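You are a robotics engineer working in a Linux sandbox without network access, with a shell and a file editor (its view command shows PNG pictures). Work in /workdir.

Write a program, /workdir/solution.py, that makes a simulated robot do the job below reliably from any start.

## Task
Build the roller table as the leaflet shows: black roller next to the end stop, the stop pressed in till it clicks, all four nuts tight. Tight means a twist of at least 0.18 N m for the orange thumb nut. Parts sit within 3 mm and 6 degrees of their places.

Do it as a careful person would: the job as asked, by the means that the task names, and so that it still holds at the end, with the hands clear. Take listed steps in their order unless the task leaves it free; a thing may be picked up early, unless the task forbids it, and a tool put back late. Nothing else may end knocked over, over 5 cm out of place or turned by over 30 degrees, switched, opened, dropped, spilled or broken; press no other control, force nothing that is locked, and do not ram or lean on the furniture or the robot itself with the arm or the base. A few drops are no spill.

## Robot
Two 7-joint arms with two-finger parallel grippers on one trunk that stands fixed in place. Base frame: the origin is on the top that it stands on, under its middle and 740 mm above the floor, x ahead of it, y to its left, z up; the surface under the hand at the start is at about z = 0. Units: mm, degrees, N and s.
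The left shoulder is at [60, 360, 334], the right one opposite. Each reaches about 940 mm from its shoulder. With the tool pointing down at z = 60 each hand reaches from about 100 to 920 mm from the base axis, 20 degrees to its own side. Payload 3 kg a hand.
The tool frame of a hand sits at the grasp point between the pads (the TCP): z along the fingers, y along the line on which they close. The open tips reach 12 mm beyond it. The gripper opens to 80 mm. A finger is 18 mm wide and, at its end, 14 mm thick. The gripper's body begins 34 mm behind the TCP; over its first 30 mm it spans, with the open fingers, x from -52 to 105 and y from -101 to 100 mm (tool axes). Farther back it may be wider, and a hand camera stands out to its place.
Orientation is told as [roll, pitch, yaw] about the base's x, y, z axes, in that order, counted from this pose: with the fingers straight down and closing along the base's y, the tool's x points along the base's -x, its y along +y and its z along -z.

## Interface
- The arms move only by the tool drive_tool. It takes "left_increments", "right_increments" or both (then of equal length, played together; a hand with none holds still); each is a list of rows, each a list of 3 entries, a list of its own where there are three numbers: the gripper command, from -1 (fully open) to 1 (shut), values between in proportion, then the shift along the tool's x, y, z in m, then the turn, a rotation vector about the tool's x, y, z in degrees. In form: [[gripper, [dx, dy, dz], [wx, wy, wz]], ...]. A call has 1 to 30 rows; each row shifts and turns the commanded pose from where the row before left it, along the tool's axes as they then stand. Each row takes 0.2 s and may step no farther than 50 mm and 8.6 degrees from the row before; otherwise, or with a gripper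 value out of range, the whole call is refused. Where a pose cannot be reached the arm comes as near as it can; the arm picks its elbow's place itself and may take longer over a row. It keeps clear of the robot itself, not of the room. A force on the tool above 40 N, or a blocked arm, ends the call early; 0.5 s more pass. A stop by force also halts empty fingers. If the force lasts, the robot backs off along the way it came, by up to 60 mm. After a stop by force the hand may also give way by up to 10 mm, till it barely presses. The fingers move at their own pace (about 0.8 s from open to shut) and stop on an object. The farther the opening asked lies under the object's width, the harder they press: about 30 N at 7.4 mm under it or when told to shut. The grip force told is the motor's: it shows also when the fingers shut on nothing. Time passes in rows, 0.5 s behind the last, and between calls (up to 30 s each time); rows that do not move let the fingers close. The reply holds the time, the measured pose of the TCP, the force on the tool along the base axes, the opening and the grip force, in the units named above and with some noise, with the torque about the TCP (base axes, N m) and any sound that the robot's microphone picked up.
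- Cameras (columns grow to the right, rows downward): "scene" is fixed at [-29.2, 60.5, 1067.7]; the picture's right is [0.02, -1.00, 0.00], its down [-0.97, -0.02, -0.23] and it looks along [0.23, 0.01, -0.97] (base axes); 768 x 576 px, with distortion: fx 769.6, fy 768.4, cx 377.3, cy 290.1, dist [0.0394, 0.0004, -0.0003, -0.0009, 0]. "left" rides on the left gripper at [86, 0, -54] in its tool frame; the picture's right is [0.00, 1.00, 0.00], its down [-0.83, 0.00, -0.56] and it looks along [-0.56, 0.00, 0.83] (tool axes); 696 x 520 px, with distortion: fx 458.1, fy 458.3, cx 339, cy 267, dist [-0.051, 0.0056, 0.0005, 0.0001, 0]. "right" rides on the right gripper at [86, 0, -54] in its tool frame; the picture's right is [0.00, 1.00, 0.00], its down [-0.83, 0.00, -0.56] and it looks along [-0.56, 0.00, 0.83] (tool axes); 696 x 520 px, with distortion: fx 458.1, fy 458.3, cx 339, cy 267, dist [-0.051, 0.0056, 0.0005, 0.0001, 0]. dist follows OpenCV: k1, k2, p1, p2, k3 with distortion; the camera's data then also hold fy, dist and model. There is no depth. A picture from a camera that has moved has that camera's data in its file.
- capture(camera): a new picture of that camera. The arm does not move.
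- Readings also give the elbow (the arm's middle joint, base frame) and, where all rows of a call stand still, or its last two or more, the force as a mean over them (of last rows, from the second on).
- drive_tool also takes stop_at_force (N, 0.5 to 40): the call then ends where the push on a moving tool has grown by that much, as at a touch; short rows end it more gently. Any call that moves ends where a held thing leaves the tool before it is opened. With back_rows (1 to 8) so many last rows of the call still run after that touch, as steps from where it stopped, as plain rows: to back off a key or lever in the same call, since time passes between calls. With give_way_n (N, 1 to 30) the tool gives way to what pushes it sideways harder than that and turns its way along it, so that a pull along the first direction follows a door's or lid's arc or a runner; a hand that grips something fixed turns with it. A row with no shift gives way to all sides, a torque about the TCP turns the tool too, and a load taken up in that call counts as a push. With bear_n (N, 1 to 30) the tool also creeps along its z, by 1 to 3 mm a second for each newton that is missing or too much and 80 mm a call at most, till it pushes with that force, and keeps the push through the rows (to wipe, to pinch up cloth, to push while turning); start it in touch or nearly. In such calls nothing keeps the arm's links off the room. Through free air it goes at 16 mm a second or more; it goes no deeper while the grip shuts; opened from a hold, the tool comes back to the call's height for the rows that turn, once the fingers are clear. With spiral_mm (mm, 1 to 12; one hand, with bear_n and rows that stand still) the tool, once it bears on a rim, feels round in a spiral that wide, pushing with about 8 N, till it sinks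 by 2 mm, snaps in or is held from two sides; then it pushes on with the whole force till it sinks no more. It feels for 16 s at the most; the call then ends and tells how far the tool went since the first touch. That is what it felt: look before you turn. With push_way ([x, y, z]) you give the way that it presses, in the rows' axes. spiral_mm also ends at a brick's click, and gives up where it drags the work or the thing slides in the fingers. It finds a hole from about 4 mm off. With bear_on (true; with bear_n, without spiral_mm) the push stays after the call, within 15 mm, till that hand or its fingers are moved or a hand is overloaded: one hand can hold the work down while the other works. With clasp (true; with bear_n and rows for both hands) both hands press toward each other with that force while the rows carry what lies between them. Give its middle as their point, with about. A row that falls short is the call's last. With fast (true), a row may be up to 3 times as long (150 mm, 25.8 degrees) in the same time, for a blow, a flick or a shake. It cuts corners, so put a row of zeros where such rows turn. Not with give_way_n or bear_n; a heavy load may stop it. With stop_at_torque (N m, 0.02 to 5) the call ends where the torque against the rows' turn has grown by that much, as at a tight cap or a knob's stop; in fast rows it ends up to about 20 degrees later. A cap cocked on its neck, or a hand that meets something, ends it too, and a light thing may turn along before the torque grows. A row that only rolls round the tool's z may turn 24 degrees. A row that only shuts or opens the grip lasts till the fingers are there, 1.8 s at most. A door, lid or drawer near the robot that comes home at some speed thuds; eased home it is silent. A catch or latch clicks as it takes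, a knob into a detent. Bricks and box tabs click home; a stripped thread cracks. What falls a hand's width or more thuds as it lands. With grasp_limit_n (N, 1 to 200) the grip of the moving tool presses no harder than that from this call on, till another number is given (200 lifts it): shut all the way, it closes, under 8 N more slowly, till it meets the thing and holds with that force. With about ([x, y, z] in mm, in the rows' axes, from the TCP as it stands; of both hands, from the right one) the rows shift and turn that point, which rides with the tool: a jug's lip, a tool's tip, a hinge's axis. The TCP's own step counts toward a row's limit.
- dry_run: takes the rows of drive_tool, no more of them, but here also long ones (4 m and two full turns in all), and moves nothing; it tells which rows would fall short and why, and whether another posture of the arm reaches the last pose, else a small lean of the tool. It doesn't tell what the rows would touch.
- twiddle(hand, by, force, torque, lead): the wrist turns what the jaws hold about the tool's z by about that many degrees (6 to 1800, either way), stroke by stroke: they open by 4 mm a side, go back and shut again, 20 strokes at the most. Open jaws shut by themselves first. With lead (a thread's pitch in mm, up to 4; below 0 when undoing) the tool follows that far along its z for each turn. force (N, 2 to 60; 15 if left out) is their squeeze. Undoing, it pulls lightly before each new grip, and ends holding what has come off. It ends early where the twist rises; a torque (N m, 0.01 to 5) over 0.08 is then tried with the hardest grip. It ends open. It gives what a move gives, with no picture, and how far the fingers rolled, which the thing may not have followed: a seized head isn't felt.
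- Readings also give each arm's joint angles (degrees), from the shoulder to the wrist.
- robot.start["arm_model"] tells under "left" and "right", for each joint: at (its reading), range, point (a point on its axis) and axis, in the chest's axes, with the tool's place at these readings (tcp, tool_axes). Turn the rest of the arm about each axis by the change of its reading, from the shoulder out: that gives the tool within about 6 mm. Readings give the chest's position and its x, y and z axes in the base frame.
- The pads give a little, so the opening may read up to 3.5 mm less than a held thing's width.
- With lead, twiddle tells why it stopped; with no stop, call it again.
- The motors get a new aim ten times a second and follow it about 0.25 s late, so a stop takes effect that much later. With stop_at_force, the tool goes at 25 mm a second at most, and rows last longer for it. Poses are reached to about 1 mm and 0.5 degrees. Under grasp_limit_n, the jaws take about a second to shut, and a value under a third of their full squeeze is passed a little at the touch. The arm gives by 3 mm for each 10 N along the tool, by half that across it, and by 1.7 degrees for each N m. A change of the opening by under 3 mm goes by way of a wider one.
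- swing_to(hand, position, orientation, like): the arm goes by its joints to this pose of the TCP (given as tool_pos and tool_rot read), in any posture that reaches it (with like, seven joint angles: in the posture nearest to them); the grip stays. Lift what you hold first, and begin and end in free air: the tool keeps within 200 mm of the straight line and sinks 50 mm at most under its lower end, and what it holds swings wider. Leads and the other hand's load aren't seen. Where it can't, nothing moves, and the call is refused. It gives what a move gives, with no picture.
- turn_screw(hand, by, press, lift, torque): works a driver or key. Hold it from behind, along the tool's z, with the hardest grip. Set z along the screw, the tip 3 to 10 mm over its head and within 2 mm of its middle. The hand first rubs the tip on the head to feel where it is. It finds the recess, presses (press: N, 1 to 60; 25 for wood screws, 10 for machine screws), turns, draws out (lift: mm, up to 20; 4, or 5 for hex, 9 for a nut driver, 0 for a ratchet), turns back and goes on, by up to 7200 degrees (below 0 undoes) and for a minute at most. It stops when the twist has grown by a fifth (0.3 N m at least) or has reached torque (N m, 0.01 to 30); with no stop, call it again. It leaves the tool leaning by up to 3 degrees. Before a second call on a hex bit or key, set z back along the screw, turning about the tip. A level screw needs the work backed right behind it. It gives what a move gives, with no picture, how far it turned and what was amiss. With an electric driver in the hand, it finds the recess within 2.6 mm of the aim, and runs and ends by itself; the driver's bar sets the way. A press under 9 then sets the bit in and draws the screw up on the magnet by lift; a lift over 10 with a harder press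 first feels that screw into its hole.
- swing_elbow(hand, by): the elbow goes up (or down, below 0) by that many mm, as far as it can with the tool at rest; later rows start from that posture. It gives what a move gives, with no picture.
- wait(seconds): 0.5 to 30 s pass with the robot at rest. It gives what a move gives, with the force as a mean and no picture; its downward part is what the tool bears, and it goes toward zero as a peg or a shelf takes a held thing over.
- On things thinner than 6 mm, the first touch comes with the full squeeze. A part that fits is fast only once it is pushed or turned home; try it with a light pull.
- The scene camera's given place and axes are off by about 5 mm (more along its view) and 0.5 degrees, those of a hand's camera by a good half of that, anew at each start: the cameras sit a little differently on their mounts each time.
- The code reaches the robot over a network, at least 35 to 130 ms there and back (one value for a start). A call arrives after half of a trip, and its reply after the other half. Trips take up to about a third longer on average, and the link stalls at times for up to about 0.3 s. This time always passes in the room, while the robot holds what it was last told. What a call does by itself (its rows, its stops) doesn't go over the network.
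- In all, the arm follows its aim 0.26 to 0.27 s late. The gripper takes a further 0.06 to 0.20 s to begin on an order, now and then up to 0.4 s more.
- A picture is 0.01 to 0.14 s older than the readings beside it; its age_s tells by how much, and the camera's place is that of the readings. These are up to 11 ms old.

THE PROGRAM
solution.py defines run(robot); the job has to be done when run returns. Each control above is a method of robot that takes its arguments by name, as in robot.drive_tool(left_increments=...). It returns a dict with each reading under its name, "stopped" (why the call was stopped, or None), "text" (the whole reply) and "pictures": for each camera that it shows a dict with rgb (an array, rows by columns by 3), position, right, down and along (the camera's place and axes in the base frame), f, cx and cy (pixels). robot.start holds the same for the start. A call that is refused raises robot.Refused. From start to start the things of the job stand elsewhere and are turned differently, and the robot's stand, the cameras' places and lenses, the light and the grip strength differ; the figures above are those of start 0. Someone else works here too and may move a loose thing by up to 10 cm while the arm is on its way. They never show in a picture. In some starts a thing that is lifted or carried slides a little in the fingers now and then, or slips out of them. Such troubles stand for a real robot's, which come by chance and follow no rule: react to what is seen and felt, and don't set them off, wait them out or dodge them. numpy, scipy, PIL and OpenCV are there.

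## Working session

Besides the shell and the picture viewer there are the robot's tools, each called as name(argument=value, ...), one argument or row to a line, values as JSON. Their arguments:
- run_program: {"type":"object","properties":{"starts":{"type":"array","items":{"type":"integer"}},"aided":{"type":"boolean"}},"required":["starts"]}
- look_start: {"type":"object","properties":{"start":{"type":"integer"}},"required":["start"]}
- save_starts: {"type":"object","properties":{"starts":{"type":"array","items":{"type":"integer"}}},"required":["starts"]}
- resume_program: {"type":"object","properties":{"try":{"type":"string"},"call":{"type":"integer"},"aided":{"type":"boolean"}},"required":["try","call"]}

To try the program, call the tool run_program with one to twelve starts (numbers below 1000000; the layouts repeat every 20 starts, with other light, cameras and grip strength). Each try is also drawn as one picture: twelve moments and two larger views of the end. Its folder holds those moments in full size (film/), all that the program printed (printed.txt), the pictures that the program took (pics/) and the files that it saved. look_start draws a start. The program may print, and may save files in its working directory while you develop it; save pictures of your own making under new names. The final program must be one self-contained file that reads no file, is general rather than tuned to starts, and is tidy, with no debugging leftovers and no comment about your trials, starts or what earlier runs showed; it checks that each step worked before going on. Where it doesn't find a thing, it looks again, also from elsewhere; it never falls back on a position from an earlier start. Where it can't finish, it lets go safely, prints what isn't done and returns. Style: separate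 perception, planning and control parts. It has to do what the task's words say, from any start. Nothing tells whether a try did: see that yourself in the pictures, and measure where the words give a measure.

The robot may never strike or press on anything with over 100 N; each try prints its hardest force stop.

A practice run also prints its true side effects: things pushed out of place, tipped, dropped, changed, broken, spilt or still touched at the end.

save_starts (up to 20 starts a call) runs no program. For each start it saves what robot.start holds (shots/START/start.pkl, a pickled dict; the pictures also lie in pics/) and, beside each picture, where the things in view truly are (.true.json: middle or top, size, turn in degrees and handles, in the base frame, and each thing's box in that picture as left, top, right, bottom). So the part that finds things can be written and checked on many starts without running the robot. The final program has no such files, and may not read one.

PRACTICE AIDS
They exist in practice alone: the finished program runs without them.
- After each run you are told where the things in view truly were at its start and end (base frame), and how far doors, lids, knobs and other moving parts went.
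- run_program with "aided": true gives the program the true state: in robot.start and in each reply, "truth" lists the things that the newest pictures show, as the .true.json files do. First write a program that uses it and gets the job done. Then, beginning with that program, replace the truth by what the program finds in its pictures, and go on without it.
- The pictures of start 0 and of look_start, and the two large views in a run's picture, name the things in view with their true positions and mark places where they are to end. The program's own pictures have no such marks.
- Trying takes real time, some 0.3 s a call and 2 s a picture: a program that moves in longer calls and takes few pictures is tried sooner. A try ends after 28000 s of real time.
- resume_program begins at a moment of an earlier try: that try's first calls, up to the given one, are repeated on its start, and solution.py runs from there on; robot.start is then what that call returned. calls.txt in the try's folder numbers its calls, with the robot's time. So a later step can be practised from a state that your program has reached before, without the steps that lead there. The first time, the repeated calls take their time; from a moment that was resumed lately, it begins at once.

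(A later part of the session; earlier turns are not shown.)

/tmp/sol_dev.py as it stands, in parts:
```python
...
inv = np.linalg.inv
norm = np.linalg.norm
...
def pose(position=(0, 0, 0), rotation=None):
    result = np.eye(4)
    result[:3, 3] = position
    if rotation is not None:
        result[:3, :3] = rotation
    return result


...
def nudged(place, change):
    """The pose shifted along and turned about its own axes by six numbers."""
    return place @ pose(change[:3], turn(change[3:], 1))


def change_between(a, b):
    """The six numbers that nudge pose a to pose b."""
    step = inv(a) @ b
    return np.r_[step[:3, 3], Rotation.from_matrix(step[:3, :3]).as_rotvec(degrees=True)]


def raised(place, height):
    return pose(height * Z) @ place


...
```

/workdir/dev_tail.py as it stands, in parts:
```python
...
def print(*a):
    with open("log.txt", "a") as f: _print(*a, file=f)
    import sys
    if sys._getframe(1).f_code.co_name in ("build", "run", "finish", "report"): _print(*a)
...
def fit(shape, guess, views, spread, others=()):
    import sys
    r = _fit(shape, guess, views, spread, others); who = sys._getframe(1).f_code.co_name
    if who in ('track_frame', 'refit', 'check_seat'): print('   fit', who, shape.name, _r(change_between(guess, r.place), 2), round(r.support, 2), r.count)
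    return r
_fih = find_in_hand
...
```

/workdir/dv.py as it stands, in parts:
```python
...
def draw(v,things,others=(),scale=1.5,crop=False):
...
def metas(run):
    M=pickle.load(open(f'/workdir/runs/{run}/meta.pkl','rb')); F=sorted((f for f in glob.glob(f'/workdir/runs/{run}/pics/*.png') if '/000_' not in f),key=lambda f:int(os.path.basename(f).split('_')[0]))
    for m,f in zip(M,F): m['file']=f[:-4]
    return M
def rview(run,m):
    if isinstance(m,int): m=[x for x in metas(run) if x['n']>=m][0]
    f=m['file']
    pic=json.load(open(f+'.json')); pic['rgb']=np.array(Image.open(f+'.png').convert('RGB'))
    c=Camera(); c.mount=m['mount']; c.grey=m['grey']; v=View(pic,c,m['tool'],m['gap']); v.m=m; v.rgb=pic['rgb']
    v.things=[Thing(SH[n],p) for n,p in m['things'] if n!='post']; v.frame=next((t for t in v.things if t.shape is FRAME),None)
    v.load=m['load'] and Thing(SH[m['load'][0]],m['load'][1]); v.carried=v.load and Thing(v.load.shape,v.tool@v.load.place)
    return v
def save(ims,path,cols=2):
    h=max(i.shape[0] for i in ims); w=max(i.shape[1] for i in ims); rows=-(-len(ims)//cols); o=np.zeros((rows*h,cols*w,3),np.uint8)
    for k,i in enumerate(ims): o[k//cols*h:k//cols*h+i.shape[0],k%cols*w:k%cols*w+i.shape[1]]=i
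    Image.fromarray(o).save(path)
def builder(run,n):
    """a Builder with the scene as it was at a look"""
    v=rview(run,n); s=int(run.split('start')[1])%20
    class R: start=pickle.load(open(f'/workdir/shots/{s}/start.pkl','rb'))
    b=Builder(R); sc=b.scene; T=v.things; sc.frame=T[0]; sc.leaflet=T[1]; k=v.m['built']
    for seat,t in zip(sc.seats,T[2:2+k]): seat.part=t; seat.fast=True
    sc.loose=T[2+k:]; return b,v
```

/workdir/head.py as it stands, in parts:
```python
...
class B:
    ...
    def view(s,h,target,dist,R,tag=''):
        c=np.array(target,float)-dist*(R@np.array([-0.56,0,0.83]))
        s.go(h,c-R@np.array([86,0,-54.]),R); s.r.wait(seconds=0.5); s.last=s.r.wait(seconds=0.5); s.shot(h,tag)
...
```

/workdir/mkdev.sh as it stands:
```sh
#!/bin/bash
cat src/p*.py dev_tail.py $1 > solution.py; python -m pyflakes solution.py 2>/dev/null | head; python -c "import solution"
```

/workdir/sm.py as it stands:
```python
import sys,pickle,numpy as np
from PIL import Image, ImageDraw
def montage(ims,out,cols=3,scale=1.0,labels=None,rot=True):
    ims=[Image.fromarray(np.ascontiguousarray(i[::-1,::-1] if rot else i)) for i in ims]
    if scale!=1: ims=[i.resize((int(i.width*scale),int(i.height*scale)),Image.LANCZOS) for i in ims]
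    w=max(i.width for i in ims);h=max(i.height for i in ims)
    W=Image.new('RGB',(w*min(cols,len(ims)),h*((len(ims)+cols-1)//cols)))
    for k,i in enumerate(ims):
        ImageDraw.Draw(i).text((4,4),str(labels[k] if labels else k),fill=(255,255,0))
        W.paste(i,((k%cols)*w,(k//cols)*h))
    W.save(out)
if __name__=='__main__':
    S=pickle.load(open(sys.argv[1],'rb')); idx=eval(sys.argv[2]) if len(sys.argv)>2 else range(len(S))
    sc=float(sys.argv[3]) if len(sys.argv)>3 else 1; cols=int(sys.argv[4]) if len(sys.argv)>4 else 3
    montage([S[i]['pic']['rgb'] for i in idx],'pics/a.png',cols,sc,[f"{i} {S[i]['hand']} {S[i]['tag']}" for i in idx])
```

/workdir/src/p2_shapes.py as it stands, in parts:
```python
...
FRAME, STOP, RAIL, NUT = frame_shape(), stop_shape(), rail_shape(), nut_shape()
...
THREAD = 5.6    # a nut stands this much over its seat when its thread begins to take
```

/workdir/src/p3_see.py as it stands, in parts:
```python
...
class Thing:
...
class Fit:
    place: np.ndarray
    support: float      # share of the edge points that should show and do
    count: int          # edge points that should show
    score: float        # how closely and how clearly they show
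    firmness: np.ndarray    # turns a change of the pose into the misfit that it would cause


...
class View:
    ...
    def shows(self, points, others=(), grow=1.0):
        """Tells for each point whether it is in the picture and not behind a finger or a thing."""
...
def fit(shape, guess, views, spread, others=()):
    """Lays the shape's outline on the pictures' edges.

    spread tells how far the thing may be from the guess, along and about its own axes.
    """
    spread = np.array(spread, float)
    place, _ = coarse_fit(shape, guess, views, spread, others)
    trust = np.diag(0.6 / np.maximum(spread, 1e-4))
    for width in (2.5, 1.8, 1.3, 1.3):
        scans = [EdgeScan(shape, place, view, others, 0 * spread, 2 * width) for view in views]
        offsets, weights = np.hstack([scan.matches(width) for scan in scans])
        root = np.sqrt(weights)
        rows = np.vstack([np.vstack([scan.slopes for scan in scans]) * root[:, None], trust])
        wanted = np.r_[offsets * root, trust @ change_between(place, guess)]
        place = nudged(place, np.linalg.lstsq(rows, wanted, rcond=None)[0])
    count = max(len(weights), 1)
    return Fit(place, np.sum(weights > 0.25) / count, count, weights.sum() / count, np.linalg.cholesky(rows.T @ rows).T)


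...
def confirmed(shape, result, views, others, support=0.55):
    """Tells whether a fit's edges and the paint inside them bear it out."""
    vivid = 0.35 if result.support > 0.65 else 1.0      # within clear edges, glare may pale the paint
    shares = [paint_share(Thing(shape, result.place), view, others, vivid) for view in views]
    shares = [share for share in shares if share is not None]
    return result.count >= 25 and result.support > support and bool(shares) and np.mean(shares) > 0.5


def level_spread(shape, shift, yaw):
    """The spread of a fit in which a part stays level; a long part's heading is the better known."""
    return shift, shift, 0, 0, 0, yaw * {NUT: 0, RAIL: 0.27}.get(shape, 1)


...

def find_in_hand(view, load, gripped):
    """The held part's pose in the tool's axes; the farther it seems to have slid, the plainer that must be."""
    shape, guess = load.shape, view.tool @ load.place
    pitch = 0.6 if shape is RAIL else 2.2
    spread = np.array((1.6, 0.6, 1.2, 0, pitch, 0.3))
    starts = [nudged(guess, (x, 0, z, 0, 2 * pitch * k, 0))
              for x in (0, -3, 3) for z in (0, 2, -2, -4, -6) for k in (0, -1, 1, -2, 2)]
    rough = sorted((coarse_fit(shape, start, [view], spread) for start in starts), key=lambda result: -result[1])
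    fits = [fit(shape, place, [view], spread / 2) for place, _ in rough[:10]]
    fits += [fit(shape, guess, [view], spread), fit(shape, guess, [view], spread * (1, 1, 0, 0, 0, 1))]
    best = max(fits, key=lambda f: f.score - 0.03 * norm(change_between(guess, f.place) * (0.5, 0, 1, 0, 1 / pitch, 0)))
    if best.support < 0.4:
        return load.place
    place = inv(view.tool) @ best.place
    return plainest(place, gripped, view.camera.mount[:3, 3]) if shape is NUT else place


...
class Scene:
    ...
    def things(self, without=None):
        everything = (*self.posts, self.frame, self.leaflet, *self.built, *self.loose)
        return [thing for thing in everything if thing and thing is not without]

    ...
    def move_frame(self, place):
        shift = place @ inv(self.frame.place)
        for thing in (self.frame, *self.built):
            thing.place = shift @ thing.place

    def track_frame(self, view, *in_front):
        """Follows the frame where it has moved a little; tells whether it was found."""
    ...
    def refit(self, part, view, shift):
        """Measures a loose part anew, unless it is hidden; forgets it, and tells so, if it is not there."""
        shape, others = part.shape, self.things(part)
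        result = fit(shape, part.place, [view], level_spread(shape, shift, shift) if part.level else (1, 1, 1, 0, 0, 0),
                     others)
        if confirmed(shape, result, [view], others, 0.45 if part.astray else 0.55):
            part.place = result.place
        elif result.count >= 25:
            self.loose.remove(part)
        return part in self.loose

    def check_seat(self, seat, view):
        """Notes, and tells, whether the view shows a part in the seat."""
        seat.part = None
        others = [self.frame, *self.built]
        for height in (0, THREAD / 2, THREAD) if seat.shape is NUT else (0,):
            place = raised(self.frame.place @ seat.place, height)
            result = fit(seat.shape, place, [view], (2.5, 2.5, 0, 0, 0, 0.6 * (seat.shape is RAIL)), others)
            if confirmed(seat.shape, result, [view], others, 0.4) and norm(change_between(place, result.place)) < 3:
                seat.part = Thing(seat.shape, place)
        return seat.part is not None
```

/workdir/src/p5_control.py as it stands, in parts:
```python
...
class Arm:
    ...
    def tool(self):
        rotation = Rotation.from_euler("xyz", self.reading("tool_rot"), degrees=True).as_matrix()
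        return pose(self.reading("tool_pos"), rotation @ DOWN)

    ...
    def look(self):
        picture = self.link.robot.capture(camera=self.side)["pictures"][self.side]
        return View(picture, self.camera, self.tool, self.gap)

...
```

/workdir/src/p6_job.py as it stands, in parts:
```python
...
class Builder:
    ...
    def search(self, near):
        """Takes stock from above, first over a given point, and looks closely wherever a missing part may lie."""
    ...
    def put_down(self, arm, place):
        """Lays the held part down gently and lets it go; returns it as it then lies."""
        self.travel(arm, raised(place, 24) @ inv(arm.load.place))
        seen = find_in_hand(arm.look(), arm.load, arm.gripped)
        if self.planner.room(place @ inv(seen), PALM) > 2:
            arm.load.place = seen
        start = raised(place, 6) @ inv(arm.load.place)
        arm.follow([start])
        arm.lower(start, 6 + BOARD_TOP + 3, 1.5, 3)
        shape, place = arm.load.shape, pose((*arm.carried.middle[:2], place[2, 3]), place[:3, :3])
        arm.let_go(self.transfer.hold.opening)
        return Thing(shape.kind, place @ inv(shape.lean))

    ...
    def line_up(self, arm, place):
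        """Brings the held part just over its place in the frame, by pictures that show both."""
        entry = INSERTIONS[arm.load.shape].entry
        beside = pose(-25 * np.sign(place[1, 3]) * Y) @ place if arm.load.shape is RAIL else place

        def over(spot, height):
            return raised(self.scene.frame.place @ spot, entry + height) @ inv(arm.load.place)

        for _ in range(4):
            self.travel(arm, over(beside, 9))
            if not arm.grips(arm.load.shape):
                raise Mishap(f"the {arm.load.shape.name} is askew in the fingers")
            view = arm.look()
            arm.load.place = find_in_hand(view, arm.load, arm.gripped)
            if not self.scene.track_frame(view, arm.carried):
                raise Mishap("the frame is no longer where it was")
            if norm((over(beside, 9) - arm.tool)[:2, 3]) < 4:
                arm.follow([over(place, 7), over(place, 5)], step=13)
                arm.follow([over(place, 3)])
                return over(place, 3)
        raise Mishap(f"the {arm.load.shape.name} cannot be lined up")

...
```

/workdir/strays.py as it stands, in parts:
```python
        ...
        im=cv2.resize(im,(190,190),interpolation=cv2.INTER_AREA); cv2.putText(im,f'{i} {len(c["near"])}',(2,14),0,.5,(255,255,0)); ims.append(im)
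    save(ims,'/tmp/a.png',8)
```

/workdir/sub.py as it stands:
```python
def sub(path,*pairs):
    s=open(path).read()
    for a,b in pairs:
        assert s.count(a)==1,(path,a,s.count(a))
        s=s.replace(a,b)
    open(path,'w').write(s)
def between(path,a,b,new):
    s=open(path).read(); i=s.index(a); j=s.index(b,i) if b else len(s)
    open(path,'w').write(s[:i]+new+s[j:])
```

```bash
cd /workdir && grep "^#122 " runs/037_start55/log.txt | cut -c150-; grep -n "^122\|^121" runs/037_start55/calls.txt | cut -c1-200; cat > v.py <<'EOF'
from dv import *
v=rview('037_start55',190); v2=rview('037_start59',259); v3=rview('037_start55',119)
g=v.tool@v.load.place
for x in (0,-1,-2,-3,-4):
    r=fit(RAIL,nudged(g,(x,0,0,0,0,0)),[v],(.8,.3,.6,0,.3,.15)); print(x,change_between(g,r.place),r.score,r.count,r.support)
save([draw(v,[v.carried],scale=1),draw(v2,[t for t in v2.things if t.shape is NUT],scale=1)],'/tmp/a.png',2)
EOF
python v.py
```

```text
e tool passed its limit at 40 N (the readings are from after  
121:121 314.2 s drive_tool
122:122 315.2 s drive_tool
0 [ 0.06 -0.07  0.18 -0.    0.11  0.24] 0.4508079536351725 42 0.6666666666666666
-1 [-1.09 -0.06  0.42  0.    0.    0.26] 0.4958592614449079 40 0.7
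-2 [-2.02 -0.06  0.32  0.    0.03  0.27] 0.5251227326365411 36 0.7222222222222222
-3 [-2.9  -0.12  0.19  0.    0.08  0.2 ] 0.5289190904764806 34 0.7647058823529411
-4 [-3.98 -0.08  0.18  0.    0.04  0.23] 0.4962868946789383 35 0.7428571428571429
```

View /tmp/a.png

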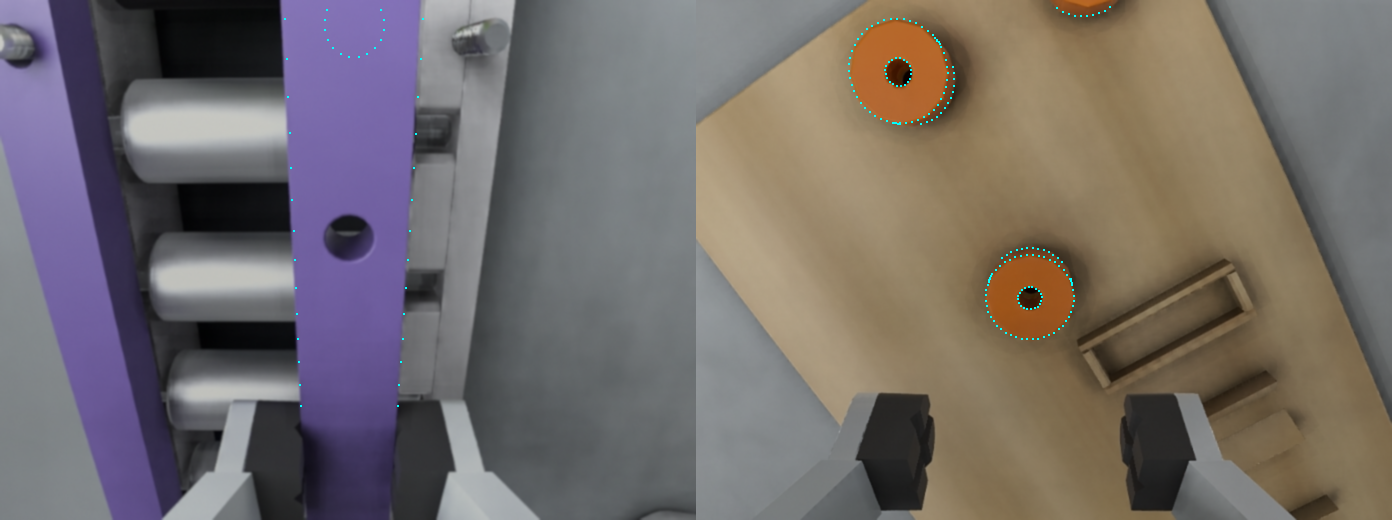

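```bash
cd /workdir && cat > v.py <<'EOF'
from sub import sub
sub('src/p3_see.py',
('''    count: int          # edge points that should show
''','''    crosswise: float    # the same among those that tell the place along x, or 1 if too few of them should show
    count: int          # edge points that should show
'''),
('''        root = np.sqrt(weights)
        rows = np.vstack([np.vstack([scan.slopes for scan in scans]) * root[:, None], trust])
''','''        root, slopes = np.sqrt(weights), np.vstack([scan.slopes for scan in scans])
        rows = np.vstack([slopes * root[:, None], trust])
'''),
('''    count = max(len(weights), 1)
    return Fit(place, np.sum(weights > 0.25) / count, count, weights.sum() / count, np.linalg.cholesky(rows.T @ rows).T)
''','''    count, shown = max(len(weights), 1), weights > 0.25
    crosswise = shown[np.abs(slopes[:, 0]) > 0.5 * norm(slopes[:, :3], axis=1)]
    return Fit(place, shown.sum() / count, crosswise.mean() if len(crosswise) > 7 else 1.0, count,
               weights.sum() / count, np.linalg.cholesky(rows.T @ rows).T)
'''))
EOF
python v.py; cat > v.py <<'EOF'
from dv import *
import re
out=[]
for d in sorted(glob.glob('runs/037*')+glob.glob('runs/033*')):
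    run=d[5:]; M={m['n']:m for m in metas(run)}; n=0; todo={}
    for l in open(d+'/log.txt'):
        m=re.match(r'#(\d+) look',l)
        if m: n=int(m.group(1))
        if l.startswith('   plan (') : pos=eval(l[8:l.rindex(')')+1])[3]
        if l.startswith('   fit refit') and M[n]['tool'][2,3]<200: todo[n]=pos
    for n,pos in todo.items():
        v=rview(run,M[n]); part=min(v.things[2:],key=lambda t:norm(t.middle-pos)); oth=[t for t in v.things if t is not part]
        r=fit(part.shape,part.place,[v],level_spread(part.shape,6,6) if part.level else (1,1,1,0,0,0),oth)
        if r.support>.45: out.append((part.shape.name,run,n,round(r.support,2),round(r.crosswise,2),r.count))
for name in sorted({o[0] for o in out}):
    o=sorted((x for x in out if x[0]==name),key=lambda x:x[4]); print(name,len(o),sum(x[4]==1 for x in o),[x[1:] for x in o[:5]])
EOF
python v.py 2>&1 | sed 's/np.float64//g'
```

```text
black roller 25 0 [('037_start53', 68, (0.85), (0.75), 157), ('037_start55', 49, (0.83), (0.82), 140), ('033_start44', 49, (0.94), (0.89), 140), ('037_start57', 55, (0.92), (0.91), 140), ('037_start44', 49, (0.86), (0.93), 140)]
end stop 24 14 [('037_start56', 31, (0.88), (0.58), 42), ('033_start41', 41, (0.83), (0.75), 42), ('033_start45', 34, (0.89), (0.75), 74), ('033_start44', 32, (0.85), (0.83), 74), ('037_start53', 36, (0.76), (0.83), 42)]
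nut 200 4 [('033_start40', 288, (0.74), (0.64), 95), ('037_start53', 446, (0.63), (0.64), 68), ('033_start50', 285, (0.76), (0.67), 95), ('037_start56', 363, (0.76), (0.67), 95), ('037_start59', 297, (0.69), (0.67), 95)]
rail 50 5 [('037_start55', 184, (0.71), (0.0), 96), ('037_start60', 170, (0.82), (0.33), 88), ('033_start49', 155, (0.78), (0.4), 106), ('033_start45', 406, (0.87), (0.42), 90), ('037_start54', 144, (0.84), (0.43), 90)]
silver roller 130 3 [('033_start45', 387, (0.78), (0.65), 156), ('033_start45', 355, (0.68), (0.67), 19), ('033_start39', 111, (0.8), (0.68), 128), ('037_start56', 61, (0.73), (0.68), 156), ('037_start61', 93, (0.86), (0.7), 128)]
```

```bash
cd /workdir && cat > v.py <<'EOF'
from sub import sub
sub('src/p3_see.py',
('''def find_in_hand(view, load, gripped):
    """The held part's pose in the tool's axes; the farther it seems to have slid, the plainer that must be."""
    shape, guess = load.shape, view.tool @ load.place
''','''def find_in_hand(view, shape, gripped):
    """The held part's pose in the tool's axes; the farther it seems to have slid, the plainer that must be."""
    guess = view.tool @ gripped
'''),
('''    if best.support < 0.4:
        return load.place
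    place = inv(view.tool) @ best.place
''','''    place = inv(view.tool) @ best.place if best.support > 0.4 else gripped
'''),
('''        if confirmed(shape, result, [view], others, 0.45 if part.astray else 0.55):
''','''        if result.crosswise > 0.2 and confirmed(shape, result, [view], others, 0.45 if part.astray else 0.55):
'''))
sub('src/p6_job.py',
('seen = find_in_hand(arm.look(), arm.load, arm.gripped)','seen = find_in_hand(arm.look(), arm.load.shape, arm.gripped)'),
('find_in_hand(view, arm.load, arm.gripped)','find_in_hand(view, arm.load.shape, arm.gripped)'))
sub('dev_tail.py',('''def find_in_hand(view, load, gripped):
    p = _fih(view, load, gripped);''','''def find_in_hand(view, shape, gripped):
    load = Thing(shape, gripped); p = _fih(view, shape, gripped);'''))
EOF
python v.py; cat > v.py <<'EOF'
import re,glob,numpy as np
np.set_printoptions(precision=2,suppress=True,linewidth=200)
rows=[]
for f in sorted(glob.glob('runs/03[237]*/log.txt')):
    L=open(f).read().split('\n')
    for i,l in enumerate(L):
        if l.startswith('   plan ('): plan=eval(l[8:l.rindex(')')+1])
        if l.startswith('   fit refit') and "'stop_at_force': 6" in L[i+1] and 'touch' not in L[i+1]:
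            name=l.split()[2]; z=eval(re.search(r'\} (\[.*?\])',L[i+1]).group(1))[2]
            g=[float(re.search(r'gap (\S+)',L[i+k]).group(1)) for k in (2,3) if 'gap' in L[i+k]]
            rest={'silver':21.3,'black':21.3,'end':33,'rail':14,'nut':18}[name]
            if abs(plan[3][2]-rest)<.6 and len(g)==2: rows.append((name,z-rest-plan[4][2],g[0],g[1],f.split('/')[1],L[i+1].split()[0],plan[5][1]))
for n in ('silver','black','end','rail','nut'):
    r=[x for x in rows if x[0]==n]; A=np.array([x[1:4] for x in r]); print(n,len(r),np.percentile(A[:,0],[0,2,10,50,90,98,100]),'gap',np.percentile(A[:,1],[0,10,50,90,100]),np.percentile(A[:,2],[0,10,50,90,100]))
    if n=='silver':
        for x in sorted(r,key=lambda x:x[1])[:10]: print('  ',round(x[1],1),x[2:])
EOF
python v.py
```

```text
silver 179 [-3.2  -2.25 -1.32 -0.1   1.    1.9   2.9 ] gap [23.4 23.6 23.9 25.7 42.2] [19.8 23.6 23.8 24.1 25.3]
   -3.2 (41.9, 23.8, '037_start60', '#104', 25.0)
   -2.9 (41.8, 23.6, '032_start35', '#121', 20.0)
   -2.8 (42.2, 24.2, '037_start53', '#86', 0.0)
   -2.7 (41.7, 23.7, '037_start55', '#102', 20.0)
   -1.9 (25.3, 23.9, '033_start39', '#127', 20.0)
   -1.8 (25.7, 23.9, '033_start40', '#130', 20.0)
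   -1.8 (24.1, 24.1, '033_start41', '#98', 15.0)
   -1.7 (23.9, 23.9, '033_start39', '#97', 20.0)
   -1.6 (25.2, 23.9, '033_start49', '#89', 20.0)
   -1.6 (25.4, 23.6, '037_start55', '#120', 20.0)
black 36 [-1.9  -1.69 -1.4  -0.1   0.85  1.06  1.2 ] gap [23.5 23.6 23.9 25.5 25.6] [23.5 23.6 23.8 24.1 24.2]
end 35 [-2.6  -1.99 -1.08  0.    0.78  1.5   1.7 ] gap [11.2  11.3  11.5  36.16 36.4 ] [11.2  11.24 11.5  11.7  11.9 ]
rail 72 [-2.1  -1.96 -1.38 -0.15  1.1   2.06  2.3 ] gap [16.7  16.9  17.2  39.75 40.1 ] [16.7  16.9  17.2  17.49 17.6 ]
nut 271 [-2.2  -1.58 -0.8   0.    1.    1.66  3.1 ] gap [ 0.  23.6 24.6 25.4 42.5] [ 0.  23.6 24.5 25.3 42.6]
```

```bash
cd /workdir && cat > v.py <<'EOF'
from dv import *
b,v=builder('037_start53',464); sc=b.scene
oth=[*sc.built,v.carried]
r=fit(FRAME,sc.frame.place,[v],(2.5,2.5,0,0,0,.8),oth); print(r.support,r.count)
b2,v2=builder('037_start55',512)
save([draw(v,[sc.frame],oth,scale=1.2),draw(v2,[b2.scene.frame],b2.scene.built,scale=1.2)],'/tmp/a.png',2)
EOF
python v.py; cat runs/03[237]*/log.txt | grep "fit track_frame" | awk '{s=$(NF-1); c=$NF; if (s<=0.55) lo++; if (c<10) few++; n++} END{print n, lo, few}'; grep -c "frame is no longer" runs/03[237]*/log.txt | grep -v ":0"
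```

```text
0.5263157894736842 57
1189 19 23
runs/033_start40/log.txt:1
runs/037_start53/log.txt:1
```

View /tmp/a.png

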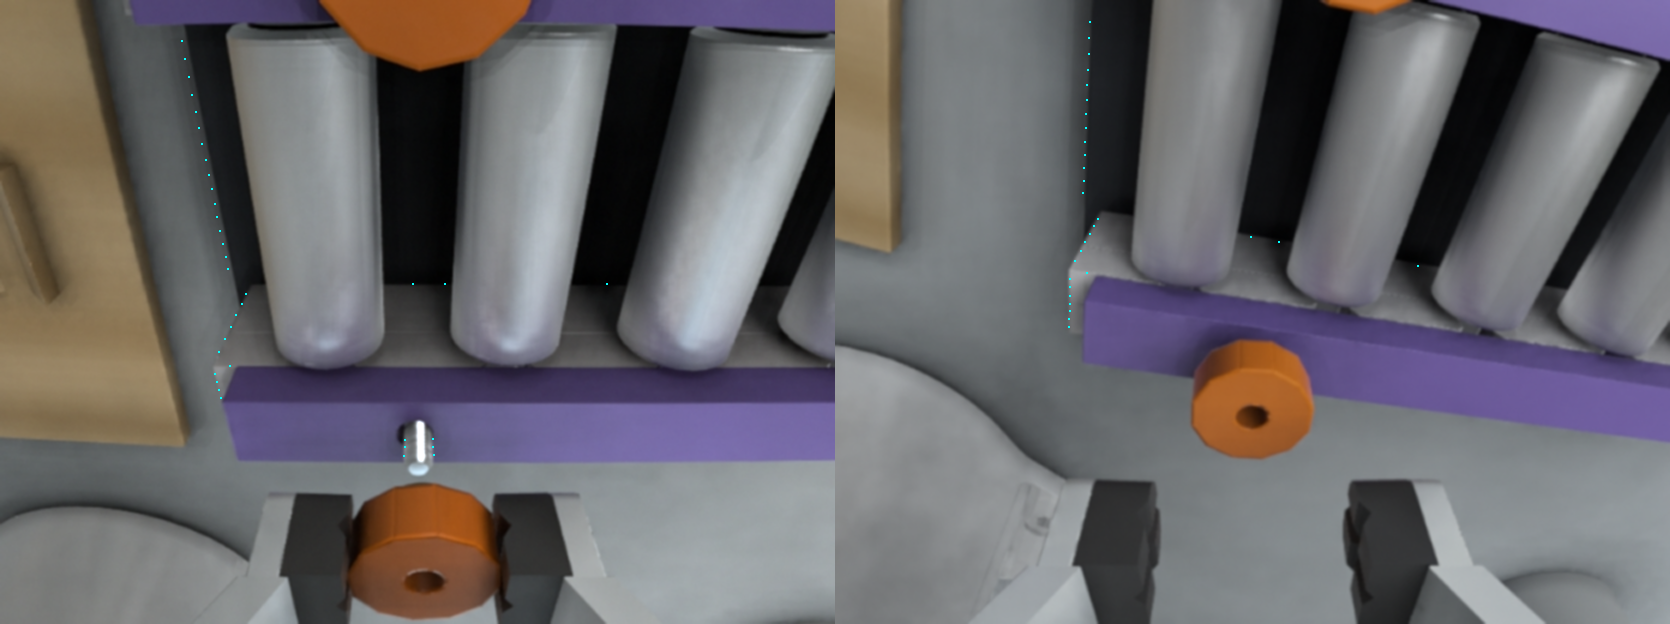

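```bash
cd /workdir && cat > v.py <<'EOF'
from sub import sub,between
between('src/p3_see.py','    def check_seat(self, seat, view):',None,'''    def shows(self, part, view, *in_front):
        """Tells whether the view shows a part close to its place in the frame."""
        others = [thing for thing in (self.frame, *self.built, *in_front) if thing is not part]
        result = fit(part.shape, part.place, [view], (2.5, 2.5, 0, 0, 0, 0.6 * (part.shape is RAIL)), others)
        return confirmed(part.shape, result, [view], others, 0.4) and norm(change_between(part.place, result.place)) < 3

    def check_seat(self, seat, view):
        """Notes, and tells, whether the view shows a part in the seat."""
        seat.part, heights = None, (THREAD, THREAD / 2, 0) if seat.shape is NUT else (0,)
        parts = (Thing(seat.shape, raised(self.frame.place @ seat.place, height)) for height in heights)
        seat.part = next((part for part in parts if self.shows(part, view)), None)
        return seat.part is not None
''')
sub('src/p6_job.py',('''            if not self.scene.track_frame(view, arm.carried):
                raise''','''            if not (self.scene.track_frame(view, arm.carried)
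                    or any(self.scene.shows(part, view, arm.carried) for part in self.scene.built)):
                raise'''))
sub('dev_tail.py',("'refit', 'check_seat')","'refit', 'shows')"))
EOF
python v.py; cat > v.py <<'EOF'
from dv import *
b,v=builder('037_start53',464); sc=b.scene
print([sc.shows(p,v,v.carried) for p in sc.built])
for d in ((20,0,0),(0,20,0),(0,40,0),(8,30,0)):
    sc.move_frame(pose(d)@sc.frame.place); print(d,[sc.shows(p,v,v.carried) for p in sc.built].count(True)); sc.move_frame(pose(-np.array(d))@sc.frame.place)
b,v=builder('037_start55',184); sc=b.scene; part=sc.parts(RAIL)[0]; print(sc.refit(part,v,6))
EOF
python v.py; ./mkdev.sh; awk 'length>120' src/*.py
```

```text
[False, False, False, False, np.True_, np.True_, np.True_, False, np.True_, False, False, False]
(20, 0, 0) 3
(0, 20, 0) 1
(0, 40, 0) 4
(8, 30, 0) 0
False
```

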